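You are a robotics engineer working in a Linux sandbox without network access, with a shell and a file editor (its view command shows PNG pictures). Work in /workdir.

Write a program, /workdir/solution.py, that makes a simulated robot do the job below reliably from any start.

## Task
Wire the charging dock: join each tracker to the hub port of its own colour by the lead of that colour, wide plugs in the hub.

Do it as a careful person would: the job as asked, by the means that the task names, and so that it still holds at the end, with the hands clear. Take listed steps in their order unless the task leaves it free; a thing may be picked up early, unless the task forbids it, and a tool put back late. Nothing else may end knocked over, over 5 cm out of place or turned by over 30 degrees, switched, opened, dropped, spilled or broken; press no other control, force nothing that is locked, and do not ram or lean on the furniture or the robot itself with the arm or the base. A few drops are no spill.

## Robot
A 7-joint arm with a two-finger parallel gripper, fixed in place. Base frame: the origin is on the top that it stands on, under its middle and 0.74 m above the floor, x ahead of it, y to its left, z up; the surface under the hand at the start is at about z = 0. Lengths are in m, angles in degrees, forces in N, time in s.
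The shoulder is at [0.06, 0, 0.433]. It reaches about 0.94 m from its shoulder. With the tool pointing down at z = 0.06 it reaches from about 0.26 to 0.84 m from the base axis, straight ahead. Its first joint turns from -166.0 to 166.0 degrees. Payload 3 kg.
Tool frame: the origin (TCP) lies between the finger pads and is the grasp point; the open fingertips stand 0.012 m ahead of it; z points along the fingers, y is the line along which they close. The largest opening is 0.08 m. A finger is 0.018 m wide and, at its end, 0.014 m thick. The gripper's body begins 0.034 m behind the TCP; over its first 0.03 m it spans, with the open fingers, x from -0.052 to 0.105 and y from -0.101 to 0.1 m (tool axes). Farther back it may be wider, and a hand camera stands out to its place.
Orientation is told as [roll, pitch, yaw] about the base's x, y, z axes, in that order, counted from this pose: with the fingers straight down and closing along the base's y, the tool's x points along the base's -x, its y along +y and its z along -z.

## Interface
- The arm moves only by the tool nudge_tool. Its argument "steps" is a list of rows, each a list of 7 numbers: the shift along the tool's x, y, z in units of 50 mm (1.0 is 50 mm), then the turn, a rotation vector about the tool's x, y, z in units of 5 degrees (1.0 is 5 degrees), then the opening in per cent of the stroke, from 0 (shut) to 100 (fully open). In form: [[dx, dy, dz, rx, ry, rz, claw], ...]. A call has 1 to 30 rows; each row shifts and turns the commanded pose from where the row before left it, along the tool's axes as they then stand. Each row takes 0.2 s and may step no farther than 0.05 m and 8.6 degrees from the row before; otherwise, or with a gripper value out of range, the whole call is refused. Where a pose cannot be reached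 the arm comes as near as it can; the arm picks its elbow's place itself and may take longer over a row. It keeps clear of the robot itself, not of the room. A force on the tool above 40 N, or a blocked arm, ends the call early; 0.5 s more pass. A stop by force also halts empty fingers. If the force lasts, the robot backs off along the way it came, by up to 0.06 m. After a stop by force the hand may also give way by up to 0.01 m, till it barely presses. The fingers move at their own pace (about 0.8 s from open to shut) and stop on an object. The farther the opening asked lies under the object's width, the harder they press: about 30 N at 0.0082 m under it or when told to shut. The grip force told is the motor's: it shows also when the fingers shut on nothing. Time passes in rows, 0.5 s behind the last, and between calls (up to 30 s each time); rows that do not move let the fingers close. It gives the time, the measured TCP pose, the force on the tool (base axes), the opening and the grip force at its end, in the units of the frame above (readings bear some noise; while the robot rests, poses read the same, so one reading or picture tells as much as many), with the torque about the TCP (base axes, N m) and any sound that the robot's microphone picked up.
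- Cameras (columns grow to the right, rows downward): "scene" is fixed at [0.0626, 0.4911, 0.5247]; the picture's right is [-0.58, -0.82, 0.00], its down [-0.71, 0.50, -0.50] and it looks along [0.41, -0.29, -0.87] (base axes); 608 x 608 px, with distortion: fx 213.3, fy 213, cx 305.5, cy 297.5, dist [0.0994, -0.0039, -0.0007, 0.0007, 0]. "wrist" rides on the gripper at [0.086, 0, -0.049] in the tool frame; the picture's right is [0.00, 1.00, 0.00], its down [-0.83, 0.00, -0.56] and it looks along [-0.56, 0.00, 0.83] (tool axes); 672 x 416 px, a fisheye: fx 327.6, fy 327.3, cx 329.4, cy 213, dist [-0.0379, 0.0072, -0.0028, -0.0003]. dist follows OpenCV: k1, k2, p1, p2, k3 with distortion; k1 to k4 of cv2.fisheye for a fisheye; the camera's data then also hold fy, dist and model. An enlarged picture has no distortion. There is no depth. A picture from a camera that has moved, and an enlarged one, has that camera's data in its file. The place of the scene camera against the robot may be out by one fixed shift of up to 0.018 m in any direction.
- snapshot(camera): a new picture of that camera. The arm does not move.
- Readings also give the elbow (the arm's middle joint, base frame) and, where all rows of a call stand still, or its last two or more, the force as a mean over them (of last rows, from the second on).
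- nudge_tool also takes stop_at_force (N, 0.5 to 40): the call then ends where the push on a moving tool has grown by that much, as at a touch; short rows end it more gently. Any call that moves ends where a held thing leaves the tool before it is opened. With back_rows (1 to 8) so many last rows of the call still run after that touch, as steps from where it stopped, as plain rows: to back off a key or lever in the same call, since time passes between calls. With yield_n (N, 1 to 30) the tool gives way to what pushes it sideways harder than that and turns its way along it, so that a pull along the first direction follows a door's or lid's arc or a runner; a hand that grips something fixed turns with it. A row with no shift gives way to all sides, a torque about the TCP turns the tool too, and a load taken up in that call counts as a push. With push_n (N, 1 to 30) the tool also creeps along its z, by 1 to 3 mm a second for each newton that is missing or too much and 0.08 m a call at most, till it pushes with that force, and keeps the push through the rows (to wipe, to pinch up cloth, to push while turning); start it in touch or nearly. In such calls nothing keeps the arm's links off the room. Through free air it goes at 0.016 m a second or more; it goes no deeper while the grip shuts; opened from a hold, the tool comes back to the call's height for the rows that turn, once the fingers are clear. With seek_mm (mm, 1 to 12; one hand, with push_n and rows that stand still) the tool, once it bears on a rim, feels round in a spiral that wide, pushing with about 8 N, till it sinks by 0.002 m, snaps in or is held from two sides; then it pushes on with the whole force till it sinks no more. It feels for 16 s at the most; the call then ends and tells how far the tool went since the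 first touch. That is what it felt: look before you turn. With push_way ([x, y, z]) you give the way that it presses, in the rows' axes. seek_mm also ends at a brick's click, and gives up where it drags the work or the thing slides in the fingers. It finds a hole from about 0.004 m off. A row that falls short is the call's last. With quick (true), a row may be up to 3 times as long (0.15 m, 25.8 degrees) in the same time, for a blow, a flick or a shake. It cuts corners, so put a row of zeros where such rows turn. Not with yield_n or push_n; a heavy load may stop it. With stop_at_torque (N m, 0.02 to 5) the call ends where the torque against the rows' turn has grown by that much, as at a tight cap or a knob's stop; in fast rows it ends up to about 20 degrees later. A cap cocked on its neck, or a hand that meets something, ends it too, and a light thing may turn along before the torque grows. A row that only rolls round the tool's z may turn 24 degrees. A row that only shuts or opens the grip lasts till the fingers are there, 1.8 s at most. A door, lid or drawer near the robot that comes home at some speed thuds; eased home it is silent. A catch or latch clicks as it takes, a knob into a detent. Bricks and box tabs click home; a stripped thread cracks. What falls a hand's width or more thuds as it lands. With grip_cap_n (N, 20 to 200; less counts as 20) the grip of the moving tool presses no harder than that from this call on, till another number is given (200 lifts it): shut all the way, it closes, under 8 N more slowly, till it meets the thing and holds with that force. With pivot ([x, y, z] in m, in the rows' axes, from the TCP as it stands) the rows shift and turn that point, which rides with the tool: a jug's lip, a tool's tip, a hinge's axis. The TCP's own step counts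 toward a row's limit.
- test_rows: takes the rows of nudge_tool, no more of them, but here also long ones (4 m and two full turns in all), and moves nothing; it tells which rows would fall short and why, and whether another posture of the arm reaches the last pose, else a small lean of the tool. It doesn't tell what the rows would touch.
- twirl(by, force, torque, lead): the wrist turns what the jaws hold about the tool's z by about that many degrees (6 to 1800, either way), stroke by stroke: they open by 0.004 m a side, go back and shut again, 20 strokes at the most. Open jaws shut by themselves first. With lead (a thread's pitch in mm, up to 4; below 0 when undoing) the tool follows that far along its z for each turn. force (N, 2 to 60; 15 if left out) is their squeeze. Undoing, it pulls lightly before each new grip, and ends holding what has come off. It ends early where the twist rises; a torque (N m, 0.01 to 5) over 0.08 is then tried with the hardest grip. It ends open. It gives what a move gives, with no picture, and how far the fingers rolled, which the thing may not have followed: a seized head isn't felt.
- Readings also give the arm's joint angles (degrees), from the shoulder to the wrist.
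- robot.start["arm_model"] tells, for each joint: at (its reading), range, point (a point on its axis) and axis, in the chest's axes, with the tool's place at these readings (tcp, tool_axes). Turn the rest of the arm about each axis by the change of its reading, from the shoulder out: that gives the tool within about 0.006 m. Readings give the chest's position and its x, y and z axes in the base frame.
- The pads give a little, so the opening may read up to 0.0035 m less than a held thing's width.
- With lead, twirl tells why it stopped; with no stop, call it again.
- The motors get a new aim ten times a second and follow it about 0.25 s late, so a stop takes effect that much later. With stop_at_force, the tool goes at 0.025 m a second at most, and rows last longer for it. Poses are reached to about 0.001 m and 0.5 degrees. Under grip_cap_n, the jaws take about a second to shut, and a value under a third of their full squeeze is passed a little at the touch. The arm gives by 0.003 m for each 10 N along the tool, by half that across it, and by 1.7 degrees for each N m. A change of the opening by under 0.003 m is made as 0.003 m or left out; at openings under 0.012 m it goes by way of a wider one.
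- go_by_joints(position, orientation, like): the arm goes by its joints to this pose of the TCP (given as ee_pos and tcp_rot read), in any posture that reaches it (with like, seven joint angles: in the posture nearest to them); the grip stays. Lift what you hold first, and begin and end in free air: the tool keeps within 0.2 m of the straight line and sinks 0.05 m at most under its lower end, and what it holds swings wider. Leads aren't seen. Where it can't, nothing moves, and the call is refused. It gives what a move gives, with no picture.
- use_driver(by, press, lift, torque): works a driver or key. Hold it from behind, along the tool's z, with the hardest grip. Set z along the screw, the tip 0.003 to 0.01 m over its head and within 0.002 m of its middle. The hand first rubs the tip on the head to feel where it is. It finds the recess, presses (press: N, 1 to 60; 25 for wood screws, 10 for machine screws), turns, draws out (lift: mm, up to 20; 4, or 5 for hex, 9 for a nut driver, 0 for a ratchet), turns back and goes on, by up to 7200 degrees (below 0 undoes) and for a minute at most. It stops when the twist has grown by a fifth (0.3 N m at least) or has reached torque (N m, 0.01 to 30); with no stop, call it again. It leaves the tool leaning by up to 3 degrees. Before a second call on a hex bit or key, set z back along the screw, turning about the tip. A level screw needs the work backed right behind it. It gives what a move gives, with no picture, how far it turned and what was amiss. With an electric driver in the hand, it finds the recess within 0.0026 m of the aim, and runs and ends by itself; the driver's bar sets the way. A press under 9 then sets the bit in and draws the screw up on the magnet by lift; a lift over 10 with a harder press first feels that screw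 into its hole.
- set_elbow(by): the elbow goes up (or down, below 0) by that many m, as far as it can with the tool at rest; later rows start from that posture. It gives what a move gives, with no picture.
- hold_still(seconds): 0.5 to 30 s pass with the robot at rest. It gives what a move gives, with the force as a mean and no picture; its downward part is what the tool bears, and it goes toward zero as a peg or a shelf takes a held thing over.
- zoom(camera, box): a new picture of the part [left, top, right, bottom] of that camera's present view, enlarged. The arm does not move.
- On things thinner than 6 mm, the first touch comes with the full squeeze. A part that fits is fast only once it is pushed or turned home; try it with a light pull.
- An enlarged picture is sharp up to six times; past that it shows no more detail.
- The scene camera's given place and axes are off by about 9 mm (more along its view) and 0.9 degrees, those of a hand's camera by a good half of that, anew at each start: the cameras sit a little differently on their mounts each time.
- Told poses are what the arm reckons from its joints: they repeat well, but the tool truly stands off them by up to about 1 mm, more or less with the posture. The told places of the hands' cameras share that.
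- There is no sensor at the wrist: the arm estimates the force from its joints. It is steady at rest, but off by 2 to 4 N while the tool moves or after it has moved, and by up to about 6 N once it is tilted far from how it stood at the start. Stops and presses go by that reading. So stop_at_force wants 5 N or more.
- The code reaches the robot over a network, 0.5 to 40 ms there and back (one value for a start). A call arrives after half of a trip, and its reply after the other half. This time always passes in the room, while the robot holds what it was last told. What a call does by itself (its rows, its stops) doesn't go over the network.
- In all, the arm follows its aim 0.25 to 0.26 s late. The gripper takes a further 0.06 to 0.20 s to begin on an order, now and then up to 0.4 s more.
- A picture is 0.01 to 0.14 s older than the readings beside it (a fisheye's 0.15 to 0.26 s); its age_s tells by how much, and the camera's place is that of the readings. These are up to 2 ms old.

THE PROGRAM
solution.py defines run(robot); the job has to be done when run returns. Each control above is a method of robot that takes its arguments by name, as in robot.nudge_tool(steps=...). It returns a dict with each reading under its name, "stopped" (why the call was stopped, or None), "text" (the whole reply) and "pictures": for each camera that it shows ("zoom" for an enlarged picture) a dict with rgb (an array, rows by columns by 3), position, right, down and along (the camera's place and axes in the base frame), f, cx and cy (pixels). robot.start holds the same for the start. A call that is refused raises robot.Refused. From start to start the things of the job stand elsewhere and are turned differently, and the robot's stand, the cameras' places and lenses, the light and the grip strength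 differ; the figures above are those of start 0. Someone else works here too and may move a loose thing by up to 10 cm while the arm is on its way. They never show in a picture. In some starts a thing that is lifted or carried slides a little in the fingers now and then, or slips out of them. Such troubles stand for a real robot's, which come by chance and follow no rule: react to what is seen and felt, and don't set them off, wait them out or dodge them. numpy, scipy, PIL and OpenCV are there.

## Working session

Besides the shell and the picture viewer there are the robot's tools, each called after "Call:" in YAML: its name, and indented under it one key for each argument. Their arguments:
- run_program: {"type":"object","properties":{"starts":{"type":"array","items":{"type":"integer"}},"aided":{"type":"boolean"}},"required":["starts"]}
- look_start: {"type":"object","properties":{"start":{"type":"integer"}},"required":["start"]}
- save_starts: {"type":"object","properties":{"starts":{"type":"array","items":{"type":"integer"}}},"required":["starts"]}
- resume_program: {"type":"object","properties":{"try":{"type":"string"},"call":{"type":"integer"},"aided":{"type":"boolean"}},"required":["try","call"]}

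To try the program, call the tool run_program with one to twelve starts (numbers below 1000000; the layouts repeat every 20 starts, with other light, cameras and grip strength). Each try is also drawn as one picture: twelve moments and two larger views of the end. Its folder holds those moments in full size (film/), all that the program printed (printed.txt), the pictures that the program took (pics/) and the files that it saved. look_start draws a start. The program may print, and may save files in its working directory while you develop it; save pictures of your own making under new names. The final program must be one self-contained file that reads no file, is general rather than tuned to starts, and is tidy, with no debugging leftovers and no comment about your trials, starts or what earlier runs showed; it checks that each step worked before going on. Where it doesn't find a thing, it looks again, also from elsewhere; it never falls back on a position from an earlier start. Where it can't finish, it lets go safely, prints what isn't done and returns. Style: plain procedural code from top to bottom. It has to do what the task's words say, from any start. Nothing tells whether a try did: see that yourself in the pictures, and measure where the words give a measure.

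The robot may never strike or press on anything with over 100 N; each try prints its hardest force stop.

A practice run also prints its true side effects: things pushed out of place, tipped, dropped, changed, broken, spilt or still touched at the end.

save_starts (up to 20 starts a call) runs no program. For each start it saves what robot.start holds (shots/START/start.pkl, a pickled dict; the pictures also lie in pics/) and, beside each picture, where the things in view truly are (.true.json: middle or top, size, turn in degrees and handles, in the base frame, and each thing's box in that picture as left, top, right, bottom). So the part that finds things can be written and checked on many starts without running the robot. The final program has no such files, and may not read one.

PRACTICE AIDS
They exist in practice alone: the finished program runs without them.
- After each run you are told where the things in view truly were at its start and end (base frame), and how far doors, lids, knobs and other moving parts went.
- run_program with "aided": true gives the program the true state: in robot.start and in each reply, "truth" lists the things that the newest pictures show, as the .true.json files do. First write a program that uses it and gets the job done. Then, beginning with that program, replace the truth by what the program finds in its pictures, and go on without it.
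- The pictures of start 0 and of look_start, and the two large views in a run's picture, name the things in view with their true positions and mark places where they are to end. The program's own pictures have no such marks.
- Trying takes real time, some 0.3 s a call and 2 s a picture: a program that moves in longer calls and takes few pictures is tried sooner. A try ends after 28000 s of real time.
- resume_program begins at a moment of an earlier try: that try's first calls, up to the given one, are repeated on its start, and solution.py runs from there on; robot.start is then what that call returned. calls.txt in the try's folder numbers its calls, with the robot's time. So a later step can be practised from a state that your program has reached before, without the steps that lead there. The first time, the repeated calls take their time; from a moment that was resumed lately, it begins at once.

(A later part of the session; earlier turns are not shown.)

```bash
cd /workdir; cat src/e_bench.py src/f_grip.py
```

```text
# ---------------------------------------------------------------- keeping track of the bench

def missing(bench, colour):
    return [kind for kind in TIP if (colour, kind) not in bench["seated"]]


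def seats(bench, colour):
    return [bench["ports"][colour, kind] for kind in TIP if (colour, kind) in bench["seated"]]


@functools.lru_cache(maxsize=None)
def map_points():
    columns, rows = np.meshgrid(np.arange(MAP_SHAPE[1]), np.arange(MAP_SHAPE[0]))
    return np.stack([MAP_CORNER[0] + columns * MAP_CELL, MAP_CORNER[1] + rows * MAP_CELL, 0 * rows + 0.003], -1)


def plainly_seen(view, evidence, point, margin):
    """Whether a place on the bench lies in the picture with that much room round it, and not behind the hand."""
    pixels = project(view, point + margin * box_corners((-1, 1), (0, 1), (0,)))
    ahead = project(view, point + margin * WAY)
    return in_picture(view, np.vstack([pixels, ahead])).all() and sample(evidence["clear"], pixels).min() > 0.5


def update_plugs(bench, view, evidence, colour):
    """Merge what a picture shows of a colour's loose plugs with what was known of them."""
    kinds = missing(bench, colour)
    fresh = [plug for plug in find_plugs(view, evidence, colour, seats(bench, colour))
             if plainly_seen(view, evidence, plug["pose"][:3], 0.012) and abs(plug["pose"][0]) < 0.40 and plug["pose"][1] < 0.29]
    older = [plug for plug in bench["plugs"] if plug["colour"] == colour and not plainly_seen(view, evidence, plug["pose"][:3], 0.02)]
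    for plug in older:
        plug["score"] = min(plug["score"], 0.7)
    kept = []
    for plug in sorted(fresh + older, key=lambda p: -p["score"]):
        if len(kept) < len(kinds) and all(np.linalg.norm(plug["pose"][:2] - other["pose"][:2]) > 0.011 for other in kept):
            kept.append(plug)
    kept.sort(key=lambda p: -p["wideness"])
    if len(kept) == 1 and kept[0]["wideness"] < 0:
        kinds = kinds[-1:]
    for plug, kind in zip(kept, kinds):
        plug["kind"] = kind
    bench["plugs"] = [plug for plug in bench["plugs"] if plug["colour"] != colour] + kept


def look_down(arm, bench, x, y, height, size):
    """Take a picture from straight above a place and enter the leads and plugs in it: (view, evidence)."""
    camera_to(arm, np.array([x, y, height]), WAY, 30)
    view = look(arm, size, (330, 170))
    evidence = bench_evidence(view)
    pixels = project(view, map_points())
    seen = in_picture(view, pixels) & (sample(evidence["clear"], pixels) > 0.9)
    for colour in COLOURS:
        bench["map"][colour][seen] = sample(evidence[colour], pixels[seen]) > 0.55
        if missing(bench, colour):
            update_plugs(bench, view, evidence, colour)
    return view, evidence


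def along_the_dock(arm, bench, count):
    """Places spread along the row of ports, the nearer end first."""
    places = np.linspace(min(bench["ports"].values()) + 0.03, max(bench["ports"].values()), count)
    return places if arm["pos"][0] < places.mean() else places[::-1]


def survey(arm, bench, closely=False):
    """Look over the whole bench in front of the dock."""
    bench["plugs"] = []
    if not closely:
        for x in along_the_dock(arm, bench, 3):
            look_down(arm, bench, x, 0.14, 0.27, 330)
    else:
        for y in (0.06, 0.17):
            for x in along_the_dock(arm, bench, 4):
                look_down(arm, bench, 1.15 * x, y, 0.21, 320)
    print("survey", [(p["colour"][0] + p["kind"][0], round(p["score"], 2), *(p["pose"][:2] * 1000).round().astype(int).tolist(), round((np.degrees(p["pose"][3]) + 270) % 360 - 180)) for p in bench["plugs"]])  #dbg


def inspect(arm, bench, plug):
    """Look at a plug from right above: (plug, view, evidence), or None where it isn't there any more."""
    for _ in range(3):
        place = plug["pose"][:3]
        x, y, _ = place - 0.012 * heading(plug["pose"][3])
        view, evidence = look_down(arm, bench, x, max(y, 0.04), 0.19, 320)
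        near = [other for other in bench["plugs"]
                if other["colour"] == plug["colour"] and plainly_seen(view, evidence, other["pose"][:3], 0.012)]
        if not near:
            return None
        plug = min(near, key=lambda other: np.linalg.norm(other["pose"][:3] - place) + 0.03 * (other["kind"] != plug["kind"]))
        if np.linalg.norm(plug["pose"][:3] - place) < 0.025:
            break
    return plug, view, evidence


def judge_seat(view, evidence, bench, port, leeway=0.0018):
    """Enter whether a picture from above shows this plug in its port, and whether it stands proud. Gives its pose there."""
    home = np.array([bench["ports"][port], SEATED_Y, PORT_Z, WAY_YAW, 0])
    score, pose = fit_plug(view, evidence[port[0]], plug_outline(*BODY[port[1]]), home, [0.0007, 0.003, 0, 0.04, 0], (0.0012, 0.0006))
    print("seat", *port, round(score, 2), ((pose - home) * 1000).round(1))  #dbg
    bench["seated"].discard(port)
    bench["proud"].discard(port)
    if score > 0.45 and abs(pose[0] - home[0]) < 0.003 and pose[1] < TIP[port[1]] + 0.001:
        bench["seated"].add(port)
        if pose[1] > SEATED_Y + leeway:
            bench["proud"].add(port)
    return pose


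def look_at_seat(arm, bench, port, leeway=0.0018):
    return judge_seat(*look_down(arm, bench, bench["ports"][port], 0.06, 0.21, 380), bench, port, leeway)


def check_seats(arm, bench):
    """Look at every plug that should be seated, and once more from right above at those that don't seem to be."""
    ports, places = sorted(bench["seated"]), along_the_dock(arm, bench, 3)
    for x in places:
        near = [port for port in ports if places[np.abs(places - bench["ports"][port]).argmin()] == x]
        if near:
            view, evidence = look_down(arm, bench, x, 0.035, 0.22, 380)
            for port in near:
                judge_seat(view, evidence, bench, port)
    for port in ports:
        if port not in bench["seated"] - bench["proud"]:
            look_at_seat(arm, bench, port)
    arm["popped"] = False


# ---------------------------------------------------------------- choosing the next plug

def covering(bench, colour, place):
    """How much the lead of that colour, once plugged in, would be in the way of taking a plug at this place."""
    a, b = bench["ports"][colour, "wide"], bench["ports"][colour, "narrow"]
    share = np.linspace(0, 1, 60)
    bow = np.c_[a + (b - a) * np.interp(share, (0, 0.14, 0.4, 0.6, 0.86, 1), (0, 0.02, 0.35, 0.65, 0.98, 1)),
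                np.interp(share, (0, 0.4, 0.5, 0.6, 1), (0, 0.14, 0.155, 0.14, 0))]
    x, y = place[:2]
    beneath = np.exp(-(min(abs(x - a), abs(x - b)) / 0.035) ** 2) * np.interp(y, (0.05, 0.09), (1.5, 0))
    return np.exp(-(np.linalg.norm(bow - (x, y), axis=1).min() / 0.02) ** 2) + beneath


def lead_price(bench, plug, done):
    """The trouble of a lead that is begun with this plug when the leads in done are plugged in.

    Its other end stays where it lies unless it is dragged, and turns as the springy cord spreads or crosses."""
    colour, kind = plug["colour"], plug["kind"]
    price = sum(covering(bench, name, plug["pose"]) for name in done)
    hemmed_in = any(abs(bench["ports"][name, "wide"] - bench["ports"][colour, "wide"]) < 1.5 * HUB_PITCH for name in done)
    for mate in bench["plugs"]:
        if mate["colour"] == colour and mate is not plug:
            port = bench["ports"][colour, kind]
            side = np.sign(mate["pose"][0] - plug["pose"][0])
            gap, span = side * (mate["pose"][0] - port), side * (bench["ports"][colour, mate["kind"]] - port)
            place = port + side * np.clip(gap, -0.15, 0.22), max(0.03, mate["pose"][1] - 0.015)
            askew = min(6 * abs(np.clip(gap, -0.15, 0.22) - 0.06) + 0.3 * (gap < 0), 1.5)
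            price += sum(covering(bench, name, place) for name in done)
            price += 2 * np.exp(-(gap / 0.045) ** 2) + (gap < 0) * (1.5 * (span > 0) - 6 * gap)
            price += 1.0 * (hemmed_in and mate["kind"] == "wide" and place[1] < 0.105 * np.sin(askew))
    return price + 0.3 * hemmed_in


def next_plug(bench):
    """Lead by lead, in the order in which the finished ones are least in the way of the others."""
    left = [plug for plug in bench["plugs"] if bench["tries"][plug["colour"], plug["kind"]] < MOST_TRIES]
    colours = frozenset(plug["colour"] for plug in left)

    @functools.lru_cache(maxsize=None)
    def outlook(to_do):
        return min((begun_with(plug, to_do) for plug in left if plug["colour"] in to_do), default=0.0)

    def begun_with(plug, to_do):
        return lead_price(bench, plug, set(COLOURS) - to_do) + outlook(to_do - {plug["colour"]})

    def price(plug):
        near = np.linalg.norm(map_points()[::2, ::2] - plug["pose"][:3], axis=-1) < 0.018
        clutter = sum(layer[::2, ::2][near].sum() for name, layer in bench["map"].items() if name != plug["colour"]) / 40
        return begun_with(plug, colours) + clutter + 5 * (plug["score"] < 0.5) \
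            + 4 * (bench["tries"][plug["colour"], plug["kind"]] // 4) - 3 * len(seats(bench, plug["colour"]))

    return min(left, key=price, default=None)


# ---------------------------------------------------------------- choosing a grip

def hand_points(tip, axes, opening):
    """With the fingertips' middle at tip: the lowest corners of the hand, its camera and its fingers, with a little to spare."""
    body = [(x * side, y, z) for x, z in ((0.021, -0.033), (0.03, -0.06)) for side in (-1, 1) for y in np.linspace(-0.104, 0.104, 27)]
    camera = [(x, y, z) for x, z in ((0.07, -0.056), (0.099, -0.038), (0.108, -0.055)) for y in (-0.024, 0, 0.024)]
    fingers = [(x, side * (opening / 2 + y), z) for x in (-0.01, 0, 0.01) for side in (-1, 1)
               for y, z in ((0, FINGERTIP), (0.007, FINGERTIP), (0.0155, FINGERTIP), (0.021, -0.012))]
    return np.array(body + camera + fingers) @ axes.T + tcp_of(tip, axes)


def hand_clear(arm, bench, tip, axes, opening):
    """Whether the fingertips can come straight down to this place past the dock, the seated plugs and the robot's plate."""
    points = hand_points(tip, axes, opening)
    x, y, z = points.T
    hit = (np.abs(x) < 0.305) & (((y < 0.001) & (z < HUB_TOP + 0.001)) | ((y < 0.007) & (z < 0.008)))
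    for port in bench["seated"]:
        half = np.where(y < SEATED_Y - SHOULDER, BODY[port[1]][0] / 2, 0.004)
        hit |= (np.abs(x - bench["ports"][port]) < half + 0.0005) & (y < 0.038) & (z < PORT_Z + 0.006)
    return not (hit | (points @ arm["frame"].T + arm["origin"] < PLATE_CORNER).all(1)).any()


def beyond_the_dock(tip, axes):
    """How far the hand reaches out low past the ends of the dock, where other things stand."""
    x, _, z = hand_points(tip, axes, 0.02).T
    return max(0.0, np.abs(x[z < 0.12]).max(initial=0) - 0.38)


def hanging(places):
    """The places, each at the height at which a cord from a seated plug would pass it."""
    return np.concatenate([places[..., :2], np.interp(places[..., 1:2], (0.045, 0.09, 0.16), (PORT_Z, 0.025, 0.005))], -1)


def lying(places):
    return np.concatenate([places[..., :2], np.full_like(places[..., :1], 0.004)], -1)


def follow_cord(view, layer, start, direction, level):
    """The first 9 cm of a cord that leaves start in that direction: its places, its directions, and where it is seen."""
    bends = np.array(list(itertools.product((-0.12, 0, 0.12), *[np.linspace(-28, 28, 11)] * 3)))
    turned = bends[:, :1] + np.cumsum(np.repeat(bends[:, 1:], 10, 1), 1) * 0.003
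    places = level(start[:2] + np.cumsum(np.stack([np.cos(direction + turned), np.sin(direction + turned)], -1), 1) * 0.003)
    seen = sample(cv2.GaussianBlur(layer, (0, 0), 0.001 * view["focal"] / view["centre"][2]), project(view, places))
    best = np.argmax(np.minimum(seen, 0.8).mean(1) - 0.002 * np.abs(bends[:, 1:]).sum(1) - 0.2 * np.abs(bends[:, 0]))
    return places[best], direction + turned[best], seen[best] > 0.45


def clutter_round(view, evidence, bench, plug, cord):
    """What lies and hangs round a plug and its cord: places on the bench with their weights, and places in the air."""
    colour, frame = plug["colour"], plug_frames(plug["pose"])
    along, across = np.meshgrid(np.arange(-66, 32) * 0.002, np.arange(-42, 43) * 0.002)
    places = plug["pose"][:2] + along[..., None] * frame[0, :2] + across[..., None] * frame[1, :2]
    half = BODY[plug["kind"]][0] / 2 + 0.002
    weights, in_air = np.zeros_like(along), np.zeros_like(along, bool)
    for name in COLOURS:
        layer = evidence[name] * evidence["clear"]
        if name == colour:
            hide(view, layer, box_corners((SHOULDER - 0.002, 0.025), (-half, half), (-0.004, 0.004)) @ frame + plug["pose"][:3])
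            hide(view, layer, box_corners((-0.026, SHOULDER), (-0.0055, 0.0055), (-0.002, 0.002)) @ frame + plug["pose"][:3])
            for place in cord:
                hide(view, layer, place + box_corners((-0.004, 0.004), (-0.004, 0.004), (0,)))
        elif name == "white":
            hide(view, layer, box_corners((0.011, 0.025), (-half, half), (-0.003, 0.003)) @ frame + plug["pose"][:3])
        low = sample(layer, project(view, lying(places))) > 0.55
        tied = len(seats(bench, name))
        if tied:
            in_air |= (sample(layer, project(view, hanging(places))) > 0.55) & (places[..., 1] < 0.11)
            low &= (places[..., 1] > 0.075) | (tied == 1 and name != colour)
        thick = cv2.morphologyEx(low.astype(np.uint8), cv2.MORPH_OPEN, np.ones((4, 4), np.uint8)) > 0
        weights = np.maximum(weights, np.where(thick, THICK, low * (TIED if tied else LOOSE)))
    for other in bench["plugs"]:
        if other is not plug:
            a, b = np.moveaxis((places - other["pose"][:2]) @ plug_frames(other["pose"])[:2, :2].T, -1, 0)
            weights[(np.abs(a - 0.016) < 0.006) & (np.abs(b) < 0.005)] = THICK
    known = [np.c_[np.full(40, bench["ports"][port]), np.linspace(0.005, 0.05, 40)] for port in bench["seated"]]
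    for x in seats(bench, colour):
        own, _, seen = follow_cord(view, evidence[colour], np.array([x, 0.037]), -WAY_YAW, hanging)
        known += 3 * [own[seen, :2]]
    return places[weights > 0], weights[weights > 0], np.vstack([places[in_air]] + known)


def grip_options(plug, cord, directions, seen):
    """Ways to take a plug: by its body or collar for the port, or anywhere on it or its cord to move it on the bench.

    With a run-in the fingers land that much nearer the tip and sweep back, pushing leads off the plug."""
    middle, yaw = plug["pose"][:3], plug["pose"][3]
    width = BODY["on edge" if plug["on edge"] else plug["kind"]][0]
    holds = [("body", toe - 0.009 * np.cos(np.radians(tilt)), tilt, turn, run_in, price)
             for tilt, toe, price in ((14, 0.008, 0), (7, 0.008, 0.1), (14, 0.003, 0.3), (25, 0.009, 0.05), (35, 0.009, 0.3))
             for turn in range(-30, 31, 10) for run_in in (0, 0.011, 0.021, 0.031)]
    holds += [("collar", COLLAR_HOLD - abs(turn) / 8000, 7, turn, run_in, 0.5 + abs(turn) / 40)
              for turn in (-8, 0, 8) for run_in in (-0.002, 0.012, 0.024, 0.036, 0.048)]
    if plug["on edge"]:
        holds = []
    holds += [("any", place, tilt, turn + reverse, 0, 3 + reverse / 180 + abs(place) * 15 + tilt / 100)
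              for place in (-0.024, -0.012, 0, 0.01, 0.02) for tilt in (7, 30) for turn in range(-45, 46, 15) for reverse in (0, 180)]
    options = []
    for hold, place, tilt, turn, run_in, price in holds:
        askew = np.radians(abs((turn + 90) % 180 - 90))
        foremost = place + run_in + 0.009 + width / 2 * np.sin(askew)
        opening = (width if foremost > SHOULDER - 0.002 else 0.006) / np.cos(askew) + 0.022 * np.tan(askew) + 0.0065
        options.append({"hold": hold, "place": place, "tilt": tilt, "yaw": yaw + np.radians(turn), "opening": opening,
                        "tip": middle + heading(yaw) * place, "run-in": heading(yaw) * run_in,
                        "price": price + 4 * askew ** 2 + (0.2 + 8 * run_in if run_in > 0 else 0)})
    for index, tilt, turn in itertools.product(range(5, 28, 2), (7, 20), (0, -0.4, 0.4)):
        if seen[index - 2:index + 3].all():
            options.append({"hold": "cord", "tilt": tilt, "yaw": directions[index] + np.pi + turn, "opening": 0.0125 + 0.015 * abs(turn),
                            "tip": cord[index], "run-in": np.zeros(3), "price": 3.3 + 0.05 * index + abs(turn) + tilt / 100})
    return options


def finger_zones(places, tips, yaws, openings, margin):
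    """For each grip and place: how far ahead of the fingertips' middle it is, whether between the fingers, whether under one."""
    dx, dy = np.moveaxis(places - tips[:, None, :2], -1, 0)
    ahead = dx * np.cos(yaws) + dy * np.sin(yaws)
    out = np.abs(dy * np.cos(yaws) - dx * np.sin(yaws)) - openings / 2
    return ahead, out < margin, (out >= margin) & (out < 0.0155)


def priced_grips(grips, plug, low, weights, in_air):
    """Each grip with each side step, as (price, grip, side step), the cheapest first.

    With a side step the fingers come down where nothing hangs and slide in under the hanging cords, which they push aside."""
    yaws, openings, prices = (np.array([[grip[key]] for grip in grips]) for key in ("yaw", "opening", "price"))
    run_ins = np.array([grip["run-in"] for grip in grips])
    landings = np.array([grip["tip"] for grip in grips]) + run_ins
    ahead, between, under = finger_zones(low, landings, yaws, openings, 0.001)
    level_with = (ahead > -0.012) & (ahead < 0.01)
    swept = (between | under) & (ahead <= -0.012) & (ahead > -0.012 - np.linalg.norm(run_ins, axis=1, keepdims=True))
    in_the_way = level_with * (between + under * np.where(weights == THICK, 1, 0.06 / weights)) + 0.05 * swept
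    prices = prices[:, 0] + in_the_way @ weights
    ahead, between, under = finger_zones(in_air[in_air[:, 1] < 0.055], landings, yaws, openings, 0)
    unyielding = ((np.abs(ahead) < 0.01) * (between + 0.2 * under)).sum(1)
    steps = [np.zeros(3)] + [length * heading(plug["pose"][3] + turn) for length in (0.012, 0.024, 0.036) for turn in np.arange(8) * np.pi / 4]
    table = []
    for step in steps if len(in_air) else steps[:1]:
        ahead, between, under = finger_zones(in_air, landings + step, yaws, openings, 0.0035)
        caught = (np.abs(ahead) < 0.012) * (TIED * between + (0.25 if step.any() else 0.06) * under)
        table.append(prices + caught.sum(1) + step.any() * (0.4 + TIED * unyielding) + 15 * np.linalg.norm(step))
    table = np.array(table)
    return [(table[s, g], grips[g], steps[s]) for s, g in zip(*np.unravel_index(np.argsort(table, None)[:2500], table.shape))]


def carry_axes(grip):
    """The tool's axes with the held plug level and pointing into the ports. The pads set a body square, but not a collar."""
    return tool_axes(WAY, grip["tilt"], grip["roll"] if grip["hold"] == "collar" else 0)


def seated_tip(bench, plug, grip):
    """Where the fingertips are with the plug home in its port."""
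    return np.array([bench["ports"][plug["colour"], plug["kind"]], SEATED_Y - grip["place"], PORT_Z - plug["pose"][2] + grip["tip"][2]])


def fitted_in(arm, bench, plug, option):
    """The option as a grip, with the least roll that lifts the hand's near end over the dock. None where there is no room."""
    side = -np.sign(np.cos(option["yaw"]))
    thin = option["hold"] in ("cord", "collar") or option["opening"] < 0.014 or option["place"] < SHOULDER
    for roll in (0, 3) if thin else (0, 4, 8, 11):
        height = 0.001 + 0.009 * np.sin(np.radians(option["tilt"])) + (option["opening"] / 2 + 0.014) * np.sin(np.radians(roll))
        if roll and height > (0.004 if thin else 0.0085):
            break
        grip = dict(option, tip=above(option["tip"], height), roll=side * roll,
                    axes=tool_axes(heading(option["yaw"]), option["tilt"], side * roll))
        if all(hand_clear(arm, bench, grip["tip"] + share * grip["run-in"], grip["axes"], grip["opening"]) for share in (0, 1)):
            grip["price"] += 0.03 * roll + 15 * beyond_the_dock(grip["tip"], grip["axes"])
            if grip["hold"] in ("any", "cord"):
                return grip
            held = BODY[plug["kind"]][0] if grip["hold"] == "body" else 0.005
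            seat = seated_tip(bench, plug, grip)
            grip["price"] += 0.3 * (not hand_clear(arm, bench, seat, tool_axes(WAY, grip["tilt"] - 5), held))
            return grip if hand_clear(arm, bench, seat, carry_axes(grip), held) else None
    return None


def way_out(arm, bench, plug, grip, clutter):
    """The shift that draws a gripped plug out from under whatever lies or hangs over it ahead of the fingers."""
    along, across = ((clutter - plug["pose"][:2]) @ plug_frames(plug["pose"])[:2, :2].T).T
    over = along[(np.abs(across) < 0.011) & (along > (grip["tip"] - plug["pose"][:3]) @ heading(plug["pose"][3])) & (along < 0.025)]
    if len(over) > 2:
        back = -heading(plug["pose"][3]) * min(0.03 - over.min(), 0.06)
        for shift in (back, 0.7 * back - 0.015 * WAY, -0.025 * WAY):
            if all(hand_clear(arm, bench, grip["tip"] + share * shift, grip["axes"], 0.016) for share in (0.5, 1)):
                return shift
    return np.zeros(3)


def plan_grip(arm, bench, plug, view, evidence):
    """The cheapest grip that the hand has room for and the arm can reach. Holds that missed cost more, and chance brings in others."""
    middle, yaw, port = plug["pose"][:3], plug["pose"][3], (plug["colour"], plug["kind"])
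    cord = follow_cord(view, evidence[plug["colour"]] * evidence["clear"], middle - 0.0225 * heading(yaw), yaw + np.pi, lying)
    low, weights, in_air = clutter_round(view, evidence, bench, plug, cord[0])
    grips = [grip for grip in (fitted_in(arm, bench, plug, option) for option in grip_options(plug, *cord)) if grip]
    for grip, chance in zip(grips, np.random.default_rng(bench["tries"][port]).random(len(grips))):
        grip["price"] += 0.3 * max(bench["tries"][port] - 2, 0) * chance + 1.5 * bench["missed"][port].count(grip["hold"])
    refused = []
    for price, grip, step in priced_grips(grips, plug, low, weights, in_air) if grips else ():
        touchdown = grip["tip"] + grip["run-in"]
        path = [touchdown + share * step + 0.0105 * UP for share in (1, 0.5, 0) if step.any()] + [touchdown]
        if any(angle_between(grip["axes"], axes) < 4 for axes in refused) \
                or not all(hand_clear(arm, bench, place, grip["axes"], grip["opening"]) for place in path):
            continue
        pos = tcp_of(grip["tip"], grip["axes"])
        poses = [(above(pos), grip["axes"]), (pos, grip["axes"]), (above(pos), grip["axes"])]
        if grip["hold"] in ("body", "collar"):
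            home = tcp_of(seated_tip(bench, plug, grip), carry_axes(grip))
            poses += [(above(home - 0.04 * WAY), carry_axes(grip)), (home, carry_axes(grip))]
        if in_reach(arm, *poses):
            grip["path"], grip["way out"] = path, way_out(arm, bench, plug, grip, np.vstack([low, in_air]))
            print("grip", grip["hold"], "at %d tilt %d turn %d roll %d open %d" % ((grip["tip"] - middle) @ heading(yaw) * 1000, grip["tilt"], (np.degrees(grip["yaw"] - yaw) + 180) % 360 - 180, grip["roll"], grip["opening"] * 1000), "run-in %d" % (grip["run-in"] @ heading(yaw) * 1000), "step", (step[:2] * 1000).round(), "out", (grip["way out"][:2] * 1000).round(), "price %.2f" % price, "refused", len(refused))  #dbg
            return grip
        refused.append(grip["axes"])
    return None
```

```bash
cd /workdir; cat src/g_run.py dev/harness.py dev/t10.py
```

```text
# ---------------------------------------------------------------- handling plugs

def let_go(arm):
    """Open just enough, and draw the fingers straight up."""
    move(arm, leg(opening=max(arm["width"] + 0.004, 0.012)))
    fly(arm, leg(arm["aim"] + 0.014 * UP, step=0.007), leg(above(arm["aim"]), step=0.025))


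def come_down(arm, path, axes, opening=None):
    """Lower the fingertips along a path, feeling the way over the last part. Gives the height by which they fell short."""
    places = [tcp_of(tip, axes) for tip in path]
    hover = above(places[0], CARRY_Z if beyond_the_dock(path[0], axes) else max(0.057, places[0][2] + 0.02))
    if not fly(arm, *rise(arm), leg(above(places[0]), axes, opening, step=0.035), leg(hover, step=0.02)):
        return np.inf
    move(arm, *[leg(place, step=0.005) for place in places], stop_at_force=7)
    miss = arm["pos"] - places[-1]
    return miss[2] if np.linalg.norm(miss[:2]) < 0.003 else np.inf


def holds_as_meant(arm, bench, plug, hold):
    """Whether the fingers' width is that of the part that they were to close on, with nothing caught beside it."""
    widths = [BODY[kind][0] for kind in missing(bench, plug["colour"])]
    spans = {"body": [(width - 0.0018, width + 0.0004) for width in widths], "collar": [(0.0035, 0.0062)],
             "any": [(0.0004, max(widths) + 0.0004)], "cord": [(0.0004, 0.003)]}
    return any(least < arm["width"] < most for least, most in spans[hold])


def take(arm, bench, plug, grip):
    """Close the fingers on a plug and draw it clear. False, with the hand up again, where they hold nothing or too much."""
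    left = come_down(arm, grip["path"], grip["axes"], grip["opening"])
    if left < (0.0045 if bench["tries"][plug["colour"], plug["kind"]] < 4 else 0.014):
        if grip["run-in"].any():
            move(arm, leg(tcp_of(grip["tip"], grip["axes"]) + UP * max(left, 0), grip["axes"], step=0.005), stop_at_force=12)
        move(arm, leg(opening=0))
        grip["tip"] = arm["pos"] + FINGERTIP * arm["axes"][:, 2]
        if holds_as_meant(arm, bench, plug, grip["hold"]):
            if not grip["way out"].any() or fly(arm, leg(arm["aim"] + grip["way out"] + 0.002 * UP, step=0.008)):
                return True
        print("take failed", round(left * 1000, 1), arm["width"])  #dbg
        move(arm, leg(opening=grip["opening"]))
    else: print("take failed", round(left * 1000, 1))  #dbg
    fly(arm, leg(arm["aim"] + 0.014 * UP, step=0.007), leg(above(arm["aim"]), step=0.02))
    return False


def free_spots(arm, bench, plug):
    """Poses (x, y, yaw) for laying a plug down, the best first: clear of other leads, and where its own cord lets it lie."""
    colour = plug["colour"]
    crowd = cv2.blur(np.max([layer * (0.4 if name == colour else 1) for name, layer in bench["map"].items()], 0), (46, 56))
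    ends = seats(bench, colour) + [other["pose"][0] for other in bench["plugs"] if other["colour"] == colour]
    end = ends[0] if ends else arm["pos"][0]
    chance = np.random.default_rng(bench["tries"][colour, plug["kind"]])
    spots = []
    for x, y in itertools.product(np.arange(-0.26, 0.24, 0.015), (0.06, 0.08, 0.10, 0.12)):
        if abs(x - end) < 0.22:
            price = 30 * sample(crowd, (np.array([[x, y + 0.005]]) - MAP_CORNER) / MAP_CELL)[0] + 0.6 * chance.random() \
                + 6 * np.hypot(x - arm["pos"][0], y - arm["pos"][1]) + 3 * abs(x - bench["ports"][colour, plug["kind"]]) \
                + sum(covering(bench, name, (x, y)) for name in COLOURS if len(seats(bench, name)) == 2) \
                + 3 * np.exp(-((x - end) / 0.04) ** 2)
            splay = np.arctan2(x - end - (0.06 if plug["kind"] == "wide" else -0.06), 0.13)
            spots += [(price + abs(turn - splay) + 0.5 * abs(turn), x, y, WAY_YAW + turn) for turn in np.arange(-3, 4) * 0.3]
    return [spot[1:] for spot in sorted(spots)]


def put_down(arm, bench, plug, grip):
    """Lay the held plug on a free part of the bench."""
    height = grip["tip"][2] - plug["pose"][2] + LYING_Z
    askew = plug["pose"][3] - grip["yaw"]
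    if grip["hold"] == "cord":
        reach = spin(-grip["yaw"] * UP) @ (plug["pose"][:3] - grip["tip"])
    else:
        askew = np.pi * round(askew / np.pi)
        reach = -grip["place"] * heading(askew)
    tip, axes = above(grip["tip"], height), grip["axes"]
    refused = set()
    for x, y, yaw in free_spots(arm, bench, plug):
        to = above(np.array([x, y, 0]) - spin((yaw - askew) * UP) @ reach, height)
        to_axes = tool_axes(heading(yaw - askew), grip["tilt"], grip["roll"] * (grip["hold"] != "body"))
        if yaw in refused or not hand_clear(arm, bench, to, to_axes, 0.022):
            continue
        if in_reach(arm, (above(arm["aim"]), arm["aim_axes"]), (above(to), to_axes), (tcp_of(to, to_axes), to_axes)):
            tip, axes = to, to_axes
            plug = dict(plug, pose=np.array([x, y, LYING_Z, yaw, 0]))
            break
        refused.add(yaw)
    print("put down", (plug["pose"][:2] * 1000).round(), round((np.degrees(plug["pose"][3]) + 270) % 360 - 180))  #dbg
    come_down(arm, [tip], axes)
    let_go(arm)
    bench["plugs"].append(plug)


def see_in_hand(arm, bench, plug, expected, disturbed):
    """The kind and pose of the held plug, which should be near the expected pose. None where no picture shows it.

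    It is taken to lie level, unless it has been disturbed or the picture plainly tells otherwise."""
    view = look(arm, 200, (330, 290))
    white = plug["colour"] == "white"
    evidence = lead_evidence(view, 0.085)["light" if white else plug["colour"]]
    fits = []
    for kind in missing(bench, plug["colour"]):
        if arm["width"] < 0.009 or abs(arm["width"] - BODY[kind][0]) < 0.002:
            outline = plug_outline(*BODY[kind], 0.0004 * (arm["width"] > 0.009))
            gaps = (0.002, 0.001, 0.0005, 0.0003)
            score, level = fit_plug(view, evidence, outline, expected, [0.0015, 0.005, 0, 0.05, 0], gaps, 0.002, white)
            free_score, free = fit_plug(view, evidence, outline, level, [0.001, 0.004, 0.004, 0.04, 0.15], gaps, 0.004, white)
            print("in hand", kind, round(score, 2), ((level - expected) * 1000).round(1), round(free_score, 2), ((free - expected) * 1000).round(1))  #dbg
            fits.append((free_score, kind, free) if free_score > score + (0 if disturbed else 0.15) else (score, kind, level))
    score, kind, pose = max(fits, key=lambda fit: fit[0], default=(0, None, None))
    return (kind, pose) if score > 0.6 else None


def line_up(arm, bench, port, pose):
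    """The tool's place and axes with the held plug home in the port, and the plug's middle from the TCP then.

    The plug is set level, or as nearly so as the hand has room for. None where it has none."""
    for pitch in (0, *np.clip(pose[4], (-0.05, -0.1), (0.05, 0.1))):
        turn = plug_frames(np.r_[0, 0, 0, WAY_YAW, pitch]).T @ plug_frames(pose)
        offset, axes = turn @ (pose[:3] - arm["pos"]), turn @ arm["axes"]
        home = np.array([bench["ports"][port], SEATED_Y, PORT_Z - pitch * SEATED_Y]) - offset
        if hand_clear(arm, bench, home + FINGERTIP * axes[:, 2], axes, arm["width"]):
            return home, axes, offset
    return None


def press(arm):
    """Push the held plug straight on until it bears hard, and ease off again. Tells whether it snapped home."""
    start = arm["pos"]
    move(arm, leg(start + 0.02 * WAY, step=0.004), stop_at_force=35)
    snapped = "snap" in arm["heard"]
    arm["aim"], arm["aim_axes"] = arm["pos"], arm["axes"]
    return snapped


def push_home(arm, seated_at):
    """From just before the port, feel the plug in and press. Seated_at is where the TCP would then be.

    Tells whether the plug went in, and whether it was heard to snap."""
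    move(arm, leg(rows=3), push_n=25, seek_mm=3.5, push_way=(arm["aim_axes"].T @ WAY).tolist())
    arm["aim"], arm["aim_axes"] = arm["pos"], arm["axes"]
    short = arm["pos"][1] - seated_at[1]
    print("seek", arm["heard"], round(short * 1000, 1), arm["reply"].get("the tool went since the first touch"))  #dbg
    if "snap" in arm["heard"]:
        return True, True
    return (True, press(arm)) if abs(short) < 0.005 else (False, False)


def plug_in(arm, bench, plug, grip):
    """Carry the held plug to its port, push it home, let go and look. False, still holding it, where it didn't go in."""
    axes = carry_axes(grip)
    home = tcp_of(seated_tip(bench, plug, grip), axes)
    if not fly(arm, leg(above(arm["aim"]), step=0.02), leg(above(home - 0.04 * WAY), axes, step=0.03), leg()):
        return False
    offset = np.array([bench["ports"][plug["colour"], plug["kind"]], SEATED_Y, PORT_Z]) - home
    for attempt in range(2):
        seen = holds_as_meant(arm, bench, plug, grip["hold"]) and see_in_hand(arm, bench, plug, np.r_[arm["pos"] + offset, WAY_YAW, 0], attempt)
        if not seen:
            return False
        kind, pose = seen
        port = plug["colour"], kind
        lined_up = line_up(arm, bench, port, pose)
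        if not lined_up:
            return False
        home, axes, offset = lined_up
        before = home - WAY * (TIP[kind] - SEATED_Y + 0.0025)
        if fly(arm, leg(before - 0.006 * WAY + 0.02 * UP, axes, step=0.02), leg(before - 0.004 * WAY, step=0.008), leg(before)):
            went_in, snapped = push_home(arm, home)
            if went_in:
                let_go(arm)
                bench["seated"].add(port)
                look_at_seat(arm, bench, port, 0.003 if snapped else 0.0018)
                return True
        fly(arm, leg(before - 0.004 * WAY, axes, step=0.006), leg(above(home - 0.04 * WAY), step=0.02), leg())
    return False


def deliver(arm, bench, plug, grip):
    """Bring the held plug into its port if it is held for that, else to a better place on the bench."""
    bench["plugs"] = [other for other in bench["plugs"] if other is not plug]
    if grip["hold"] in ("body", "collar") and plug_in(arm, bench, plug, grip):
        return
    if arm["width"] > 0.0004:
        put_down(arm, bench, plug, grip)
    else:
        let_go(arm)


def handle(arm, bench, plug):
    """One try at a loose plug."""
    seen = inspect(arm, bench, plug)
    if seen:
        plug, view, evidence = seen
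        port = plug["colour"], plug["kind"]
        bench["tries"][port] += 1
        print("=====", plug["colour"], plug["kind"], round(plug["score"], 2), (plug["pose"][:2] * 1000).round(1), round((np.degrees(plug["pose"][3]) + 270) % 360 - 180), plug["on edge"], round(plug["wideness"], 2))  #dbg
        grip = plan_grip(arm, bench, plug, view, evidence)
        if grip and take(arm, bench, plug, grip):
            bench["missed"][port] = []
            deliver(arm, bench, plug, grip)
        elif grip:
            bench["missed"][port].append(grip["hold"])


def reseat(arm, bench, port):
    """One try at a plug that stands proud of its port: press it in, or on every other try draw it out and plug it in anew."""
    bench["tries"][port] += 1
    pose = look_at_seat(arm, bench, port)
    if port not in bench["proud"]:
        return
    print("=====", *port, "proud")  #dbg
    bench["seated"].remove(port)
    bench["reseated"][port] += 1
    anew = bench["reseated"][port] % 2 == 0
    plug = {"colour": port[0], "kind": port[1], "pose": pose, "score": 1.0}
    tip = above(pose[:3] + COLLAR_HOLD * WAY, PORT_Z - 0.0025)
    grip = {"hold": "collar", "place": COLLAR_HOLD, "tilt": 7, "roll": 0, "yaw": WAY_YAW, "axes": tool_axes(WAY, 7),
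            "opening": 0.0125, "tip": tip, "path": [tip], "run-in": np.zeros(3), "way out": -0.02 * anew * WAY}
    if take(arm, bench, plug, grip):
        if anew:
            bench["proud"].remove(port)
            deliver(arm, bench, plug, grip)
            return
        press(arm)
        let_go(arm)
    bench["seated"].add(port)
    look_at_seat(arm, bench, port)


def find_ports(arm):
    """The ports' places, measured anew where the first pictures of the dock don't agree."""
    for afresh in (False, True, True):
        hub = search_hub(arm, afresh)
        ports = hub and measure_dock(arm, hub)
        if ports:
            return ports
    return None


def run(robot):
    arm = {"robot": robot, "mount": np.zeros(7), "opening": 0.08, "origin": np.zeros(3), "frame": np.eye(3), "popped": False}
    note(arm, robot.start)
    ports = find_ports(arm)
    if ports is None:
        print("Not done: the dock's ports were not found, so no lead is plugged in.")
        return
    print(ports)  #dbg
    bench = {"ports": ports, "seated": set(), "proud": set(), "plugs": [], "tries": dict.fromkeys(ports, 0),
             "reseated": dict.fromkeys(ports, 0), "missed": {port: [] for port in ports},
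             "map": {colour: np.zeros(MAP_SHAPE, np.float32) for colour in COLOURS}}
    arm["opening"] = 0.022
    survey(arm, bench)
    surveys, checked = 0, False
    for _ in range(90):
        proud = [port for port in sorted(bench["proud"]) if bench["reseated"][port] < 4]
        plug = next_plug(bench)
        lost = len(ports) - len(bench["seated"]) - len(bench["plugs"])
        if arm["popped"] or not (plug or proud or checked):
            check_seats(arm, bench)
            checked = True
        elif lost and surveys < (1 if plug else 3):
            survey(arm, bench, closely=surveys > 0)
            surveys += 1
        elif proud or plug:
            seated = len(bench["seated"])
            reseat(arm, bench, proud[0]) if proud else handle(arm, bench, plug)
            checked = False
            if len(bench["seated"]) > seated or not bench["plugs"]:
                surveys = 0
        else:
            break
        if arm["reply"]["t"] > LIMIT: break  #dbg
    fly(arm, *rise(arm), leg(np.array([0.0, 0.15, 0.18]), tool_axes(WAY, 30)))
    look(arm)  #dbg
    left = [f"{kind} {colour}" for colour, kind in ports if (colour, kind) not in bench["seated"] - bench["proud"]]
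    print("Not done: these plugs are not in their ports: " + ", ".join(left) if left else "All five leads are plugged in.")
LIMIT = 420  #dbg


import pickle as _pickle, time as _time
_inner = run
np.set_printoptions(suppress=True, linewidth=200, legacy='1.25')
LOG = []
class _Spy:
    def __init__(s, robot):
        s._r = robot; s.start = robot.start; s.Refused = robot.Refused; s.n = 0; s.truth = {}
        s.f = open('log.pkl', 'wb'); _pickle.dump(('start', {}, robot.start), s.f); s.keep(robot.start)
    def keep(s, r):
        for t in r.get('truth', []) or []: s.truth[t['name']] = t
    def __getattr__(s, name):
        f = getattr(s._r, name)
        def call(**kw):
            r = f(**kw); s.n += 1; s.keep(r)
            q = dict(r); q['pictures'] = {c: {k: v for k, v in p.items() if k != 'rgb'} for c, p in r.get('pictures', {}).items()}
            _pickle.dump((name, kw, q), s.f); s.f.flush()
            if 'ee_pos' in r:
                print('  #%d' % s.n, r['t'], r['ee_pos'], r['tcp_rot'], 'F', r['force'], 'w', r['gripper_width'], r['grasp_force'], [round(j) for j in r['joint angles']], r.get('heard', ''), r['stopped'] or '', file=s.out)
            else: print('  #%d' % s.n, name, kw if name != 'test_rows' else r['text'], file=s.out)
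            s.out.flush()
            return r
        return call
def run(robot):
    import builtins
    spy = _Spy(robot); spy.out = open('trace.txt', 'w'); plain = builtins.print
    def both(*a, **k):
        if 'file' in k: return plain(*a, **k)
        plain(*a, file=spy.out); spy.out.flush()
        if str(a[0]).startswith(('Not', 'All')): plain(*a)
    globals()['print'] = both
    t0 = _time.time()
    try: _inner(spy)
    finally: plain('real s', round(_time.time() - t0), 'cpu', round(_time.process_time(), 1))
import sys; sys.path.insert(0,'dev')
from rp import *
import time
def white_cords(light, coloured, scale):
    shrink = min(1.0, 1 / (0.0006 * scale))
    light_, taken = (cv2.resize(a, None, fx=shrink, fy=shrink, interpolation=cv2.INTER_AREA) for a in (light, coloured))
    taken = np.minimum(taken * 4, 1)
    y, x = np.mgrid[-14:15, -14:15] / (scale * shrink)
    ridge = np.zeros_like(light_)
    for angle in np.arange(10) * np.pi / 10:
        along, across = x * np.cos(angle) + y * np.sin(angle), y * np.cos(angle) - x * np.sin(angle)
        strips = [np.exp(-(along / 0.003) ** 2 - ((across - offset) / 0.0006) ** 2) for offset in (0, -0.0034, 0.0034)]
        middle, left, right = (cv2.filter2D(light_ + sign * taken, -1, strip / strip.sum()) for strip, sign in zip(strips, (-1, 1, 1)))
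        ridge = np.maximum(ridge, middle - np.maximum(left, right))
    return cv2.resize(ridge, light.shape[::-1])
ims=[]
for a in sys.argv[1:]:
    if a.startswith('runs'): S=setup(a); continue
    n=int(a); arm,view=view_at(S,n); ev=bench_evidence(view); t=time.time()
    R=white_cords(ev['light']*.2,np.max([ev[c] for c in HUES],0),view['focal']/view['centre'][2])*ev['clear']
    im=view['rgb'][:,:,::-1].copy(); im[R>.025]=(255,200,0); im[R>.04]=(0,200,0); im[R>.08]=(0,0,255)
    cv2.putText(im,'#%d'%n,(5,26),0,0.9,(0,0,255),2); ims.append(cv2.resize(im,(480,480),interpolation=cv2.INTER_AREA))
print(time.time()-t)
while len(ims)%4: ims.append(0*ims[0])
cv2.imwrite('/tmp/m.png',np.vstack([np.hstack(ims[i:i+4]) for i in range(0,len(ims),4)]))
```

View /workdir/start0/pics/000_scene.png

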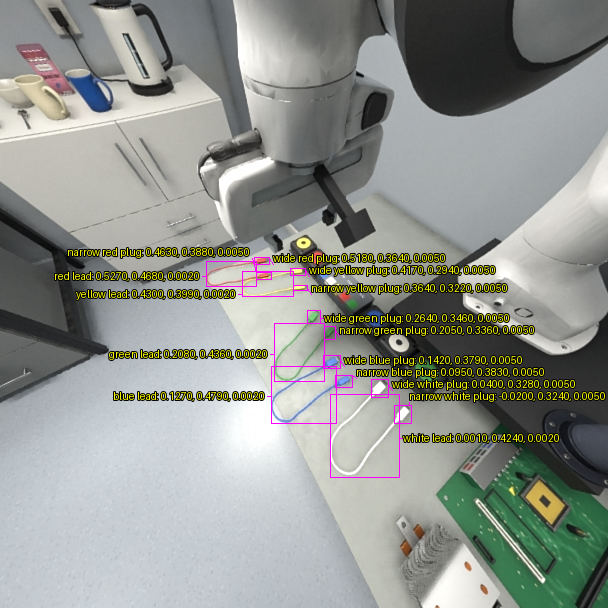

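```bash
cd /workdir; cat dev/fake.py; cat dev/rv.sh dev/fv.sh
```

```text
"""Run the program's sources on my own cable model. usage: fake.py OUTDIR START..."""
import sys; sys.path.insert(0,'dev')
import os; os.environ['OMP_NUM_THREADS']=os.environ['OPENBLAS_NUM_THREADS']='1'
from phys import *
import contextlib,traceback
np.set_printoptions(suppress=True,linewidth=170,legacy='1.25')
class Robot:
    Refused=Exception
    def __init__(s,n):
        rg=np.random.default_rng(n); f=rg.uniform(.8,1.25) if n>=20 else 1
        s.w=w=World(n,seed=n//20*n,EI=PAR['EI']*f); s.o=np.array([w.hx,w.fy,0]); s.p,s.A=w.pose(); s.t=0; s.n=0; s.op=.03; s.film=[]; s.hard=0; s.start=s.rep(); s.pops=0
    def rep(s,stopped=None,quiet=False):
        w=s.w; p,A=w.pose(); F=w.force(); s.n+=1; wd=w.width(); wd=wd-.0007 if s.op==0 and wd>.008 else wd-.0008 if s.op==0 and wd>.004 else max(0,wd-.002) if s.op==0 else wd
        r=dict(t=round(s.t,1),ee_pos=(p+s.o).tolist(),tcp_rot=Rot.from_matrix(A@TD).as_euler('xyz',degrees=True).tolist(),force=F.tolist(),gripper_width=round(wd,4),stopped=stopped,text='')
        if w.heard: r['heard']=w.heard; s.pops+=w.heard.count('pop')
        print('  #%d %.0f'%(s.n,s.t),(p*1000).round(1),np.round(r['tcp_rot']),'F',F.round(),'w',round(wd*1000,1),w.heard,stopped or ''); w.heard=''; return r
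    def test_rows(s,steps):
        A=s.A; ok=True; h=None
        for r in steps:
            A=A@Rot.from_rotvec(np.radians(np.array(r[3:6])*5)).as_matrix(); g=np.degrees(np.arctan2(A[1,0],A[0,0]))
            h=(g+252)%360-252 if h is None else h+(g-h+180)%360-180; ok&=-195<h<50
        return {'text':'every row is in reach' if ok else 'would fall short'}
    def held(s):
        w=s.w; p,A=w.pose()
        if s.op>0 or w.width()<.002: return None
        k=min(w.eq,key=lambda k:np.linalg.norm(w.plug(*k)[0]-p-A[:,2]*.008-A[:,0]*.008)); return k if np.linalg.norm(w.plug(*k)[0]-p)<.05 else None
    def near_port(s,k):
        w=s.w; p,R=w.plug(*k); tip=p+R[:,0]*TP[k[1]]
        for q,u in PORTS.items():
            e=np.array([u,0,.034])-tip
            if q[1]==k[1] and np.hypot(e[0],e[2])<.0037 and e[1]>-.008 and R[1,0]<-.975 and abs(R[2,2])>.96: return q,e
        return None,None
    def nudge_tool(s,steps,stop_at_force=None,push_n=None,seek_mm=None,push_way=None,**o):
        assert 1<=len(steps)<=30; w=s.w; s.t+=.5; d=w.d
        if seek_mm:
            s.t+=3; k=s.held(); q,e=s.near_port(k) if k else (None,None)
            if q is None or q!=k:
                w.run(.2); print('   [no port]',k,q); return s.rep()
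            w.run(.2,d.ctrl[:6]+np.r_[e*[1,0,1],0,0,0]); p,R=w.plug(*k)
            w.run(.5,d.ctrl[:6]+np.r_[0,.0138-p[1],0,0,0,0],stop=lambda:np.linalg.norm(w.force())>15); w.run(.1); p,R=w.plug(*k); s.p,s.A=w.pose()
            if p[1]<.0155:
                w.fresh=k; w.m.site_quat[w.m.site('s'+k[0]+k[1]).id]=Rot.from_matrix(Rot.from_euler('z',-90,degrees=True).as_matrix()*[1,np.sign(R[2,2]),np.sign(R[2,2])]).as_quat(scalar_first=True)
                d.eq_active[w.eq[k]]=1; w.heard+='snap'; w.run(.1); return s.rep('it sank')
            d.ctrl[:6]=w.six(s.p,s.A); return s.rep('it sank')
        P=[]; p,A=s.p,s.A
        for r in steps:
            r=np.array(r); assert np.linalg.norm(r[:3])<=1.0001 and np.linalg.norm(r[3:6])*5<=8.6 and 0<=r[6]<=100.001,r
            p=p+A@r[:3]*.05; A=A@Rot.from_rotvec(np.radians(r[3:6]*5)).as_matrix(); P.append((p,A,r[6]*.0008,np.linalg.norm(r[:3])*.05))
        F0=w.force(); lim=lambda:np.linalg.norm(w.force())>40 or (stop_at_force and np.linalg.norm(w.force()-F0)>stop_at_force)
        shut=s.op>0 and steps[-1][6]==0
        if steps[0][6]>0: w.pinch(False)
        had=s.op==0 and w.width()>.003; ran=False; sink=np.zeros(3)
        for p,A,op,dist in P:
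            T=max(.2,dist/.025) if stop_at_force else .2
            if dist<1e-6 and abs(op-s.op)>1e-4: T=max(.2,abs(op-w.width())*10+.25)
            s.t+=T; s.op=op; here=d.qpos[w.q+2]
            if min(here,p[2])>.08 and not w.touching() and w.calm>.4: w.jump(p,A,op); s.p,s.A=p,A; continue
            if push_n: way=A@np.array(push_way if push_way is not None else [0,0,1]); sink=sink+way*np.clip(push_n-w.force()@way,-8,8)*.0002; p=p+sink
            ran=True; w.calm=0 if w.touching() else w.calm+T
            if not w.run(T*(.5 if stop_at_force else 1),w.six(p,A),op,lim):
                f=np.linalg.norm(w.force()); s.hard=max(s.hard,f); s.p,s.A=w.pose(); w.run(.15,w.six(s.p,s.A)); return s.rep('the force on the tool changed' if f<40 else 'passed its limit')
            s.p,s.A=p,A
            if had and op==0 and w.width()<.001: return s.rep('the held thing left the tool')
        if ran: w.run(.2,w=s.op)
        if shut: print('   [held]',*w.pinch(True))
        w.fresh=getattr(w,'fresh',None) if s.op==0 else None
        return s.rep()
    def snapshot(s,camera): return {'pictures':{'wrist':s.zoom(camera,[128,0,544,416])['pictures']['zoom']}}
    def zoom(s,camera,box):
        p,A=s.w.pose(); c=p+A@np.array([0.0855,0.0,-0.0495]); A=A@CAX; dx,dy=((box[0]+box[2])/2-330)/327,((box[1]+box[3])/2-213)/327; A=A@Rot.from_rotvec([-dy,dx,0]).as_matrix(); f=336/np.tan((box[2]-box[0])/2/327)
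        def proj(Q): q=(Q-c)@A; return q[:,:2]/np.maximum(q[:,2:],1e-3)*f+335.5,q[:,2]
        s.t+=.7; return {'pictures':{'zoom':dict(position=c+s.o,right=A[:,0],down=A[:,1],along=A[:,2],f=f,cx=335.5,cy=335.5,rgb=s.w.paint(proj,c,(672,672),f))}}
World.calm=1
def one(out,n,code):
    t0=time.time(); G={}
    with open(f'{out}/{n}.txt','w',buffering=1) as f, contextlib.redirect_stdout(f):
        r=Robot(n); exec(compile(code,'solution.py','exec'),G); G["LIMIT"]=int(os.environ.get("LIMIT",1200))
        G['find_ports']=lambda arm:(G['work_from'](arm,r.o,np.eye(3)),dict(PORTS))[1]
        def in_hand(arm,bench,plug,expected,*_):
            for k in G['missing'](bench,plug['colour']):
                p,R=r.w.plug(plug['colour'],k); pose=np.r_[p,np.arctan2(R[1,0],R[0,0]),np.arcsin(R[2,0])]; e=pose-expected
                if np.linalg.norm(e[:3])<.014 and abs(e[3])<.25 and abs(e[4])<.45 and abs(R[2,1])<.3: print('in hand',k,(e*1000).round(1)); return k,pose+r.w.rg.normal(size=5)*[.0003,.001,.001,.01,.02]
        G['see_in_hand']=in_hand
        def shot(label):
            im=r.w.top()[:,:,::-1].copy(); cv2.putText(im,f'{len(r.film)} {label}',(5,282),0,.6,(0,0,0),2); r.film.append(im)
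        def pr(*a,**k):
            if str(a[0]).startswith('====='): shot(f'{a[1]} {a[2]}'); a=(a[0],len(r.film)-1)+a[1:]
            print(*a,**k)
        G['print']=pr; err=''
        try: G['run'](r)
        except Exception: traceback.print_exc(file=f); err='ERROR'
        shot('end')
    F=r.film; pickle.dump([cv2.imencode('.png',i)[1] for i in F],open(f'{out}/{n}.pkl','wb'))
    left=[c[0]+k[0] for (c,k),e in r.w.eq.items() if not r.w.d.eq_active[e]]
    print(n,'OK ' if not left else 'FAIL '+' '.join(left),err,'ops',len(F)-1,'pops',r.pops,'t %.0f hard %.0f cpu %.0f'%(r.t,r.hard,time.time()-t0),flush=True)
if __name__=='__main__':
    out=sys.argv[1]; os.makedirs(out,exist_ok=True); code=''.join(open(f).read() for f in sorted(glob.glob('src/[a-z]_*.py'))); open(out+'/code.py','w').write(code)
    from multiprocessing import Pool
    with Pool(2,maxtasksperchild=1) as p: p.starmap(one,[(out,int(n),code) for n in sys.argv[2:]],1)
#!/bin/bash
# compact real trace, one line per op
awk '/^  #/{ if ($2 ~ /^[0-9]/) t=$2; n=$1; if ($0 ~ /pop/) printf "| POP%s ", n; if ($0 ~ /limit|left the/) printf "| STOP%s ", n; next} /^=====/{printf "\n%s t%d %s ", n, t, substr($0,7); next} /^survey/{printf "| survey "; next} /^{/{next} {printf "| %s ", $0}' $1/trace.txt | sed 's/  */ /g; s/ False//; s/step \[-\?0. -\?0.\] //; s/out \[-\?0. -\?0.\] //; s/ refused 0//; s/run-in 0 //; s/roll 0 //; s/turn 0 //; s/\[ /[/g; s/ \]/]/g' | cut -c1-${2:-420}; echo
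#!/bin/bash
# compact stand-in trace
grep -v '^  #' $1/$2.txt | grep -v '^in hand\|^seek snap\|^{\|^survey\|^seat' | awk '/^=====/{printf "\n%s ", substr($0,7); next}{printf "| %s ", $0}' | sed 's/  */ /g; s/ False//; s/step \[-\?0. -\?0.\] //; s/out \[-\?0. -\?0.\] //; s/ refused 0//; s/run-in 0 //; s/roll 0 //; s/turn 0 //' | cut -c1-${3:-230}; echo
```

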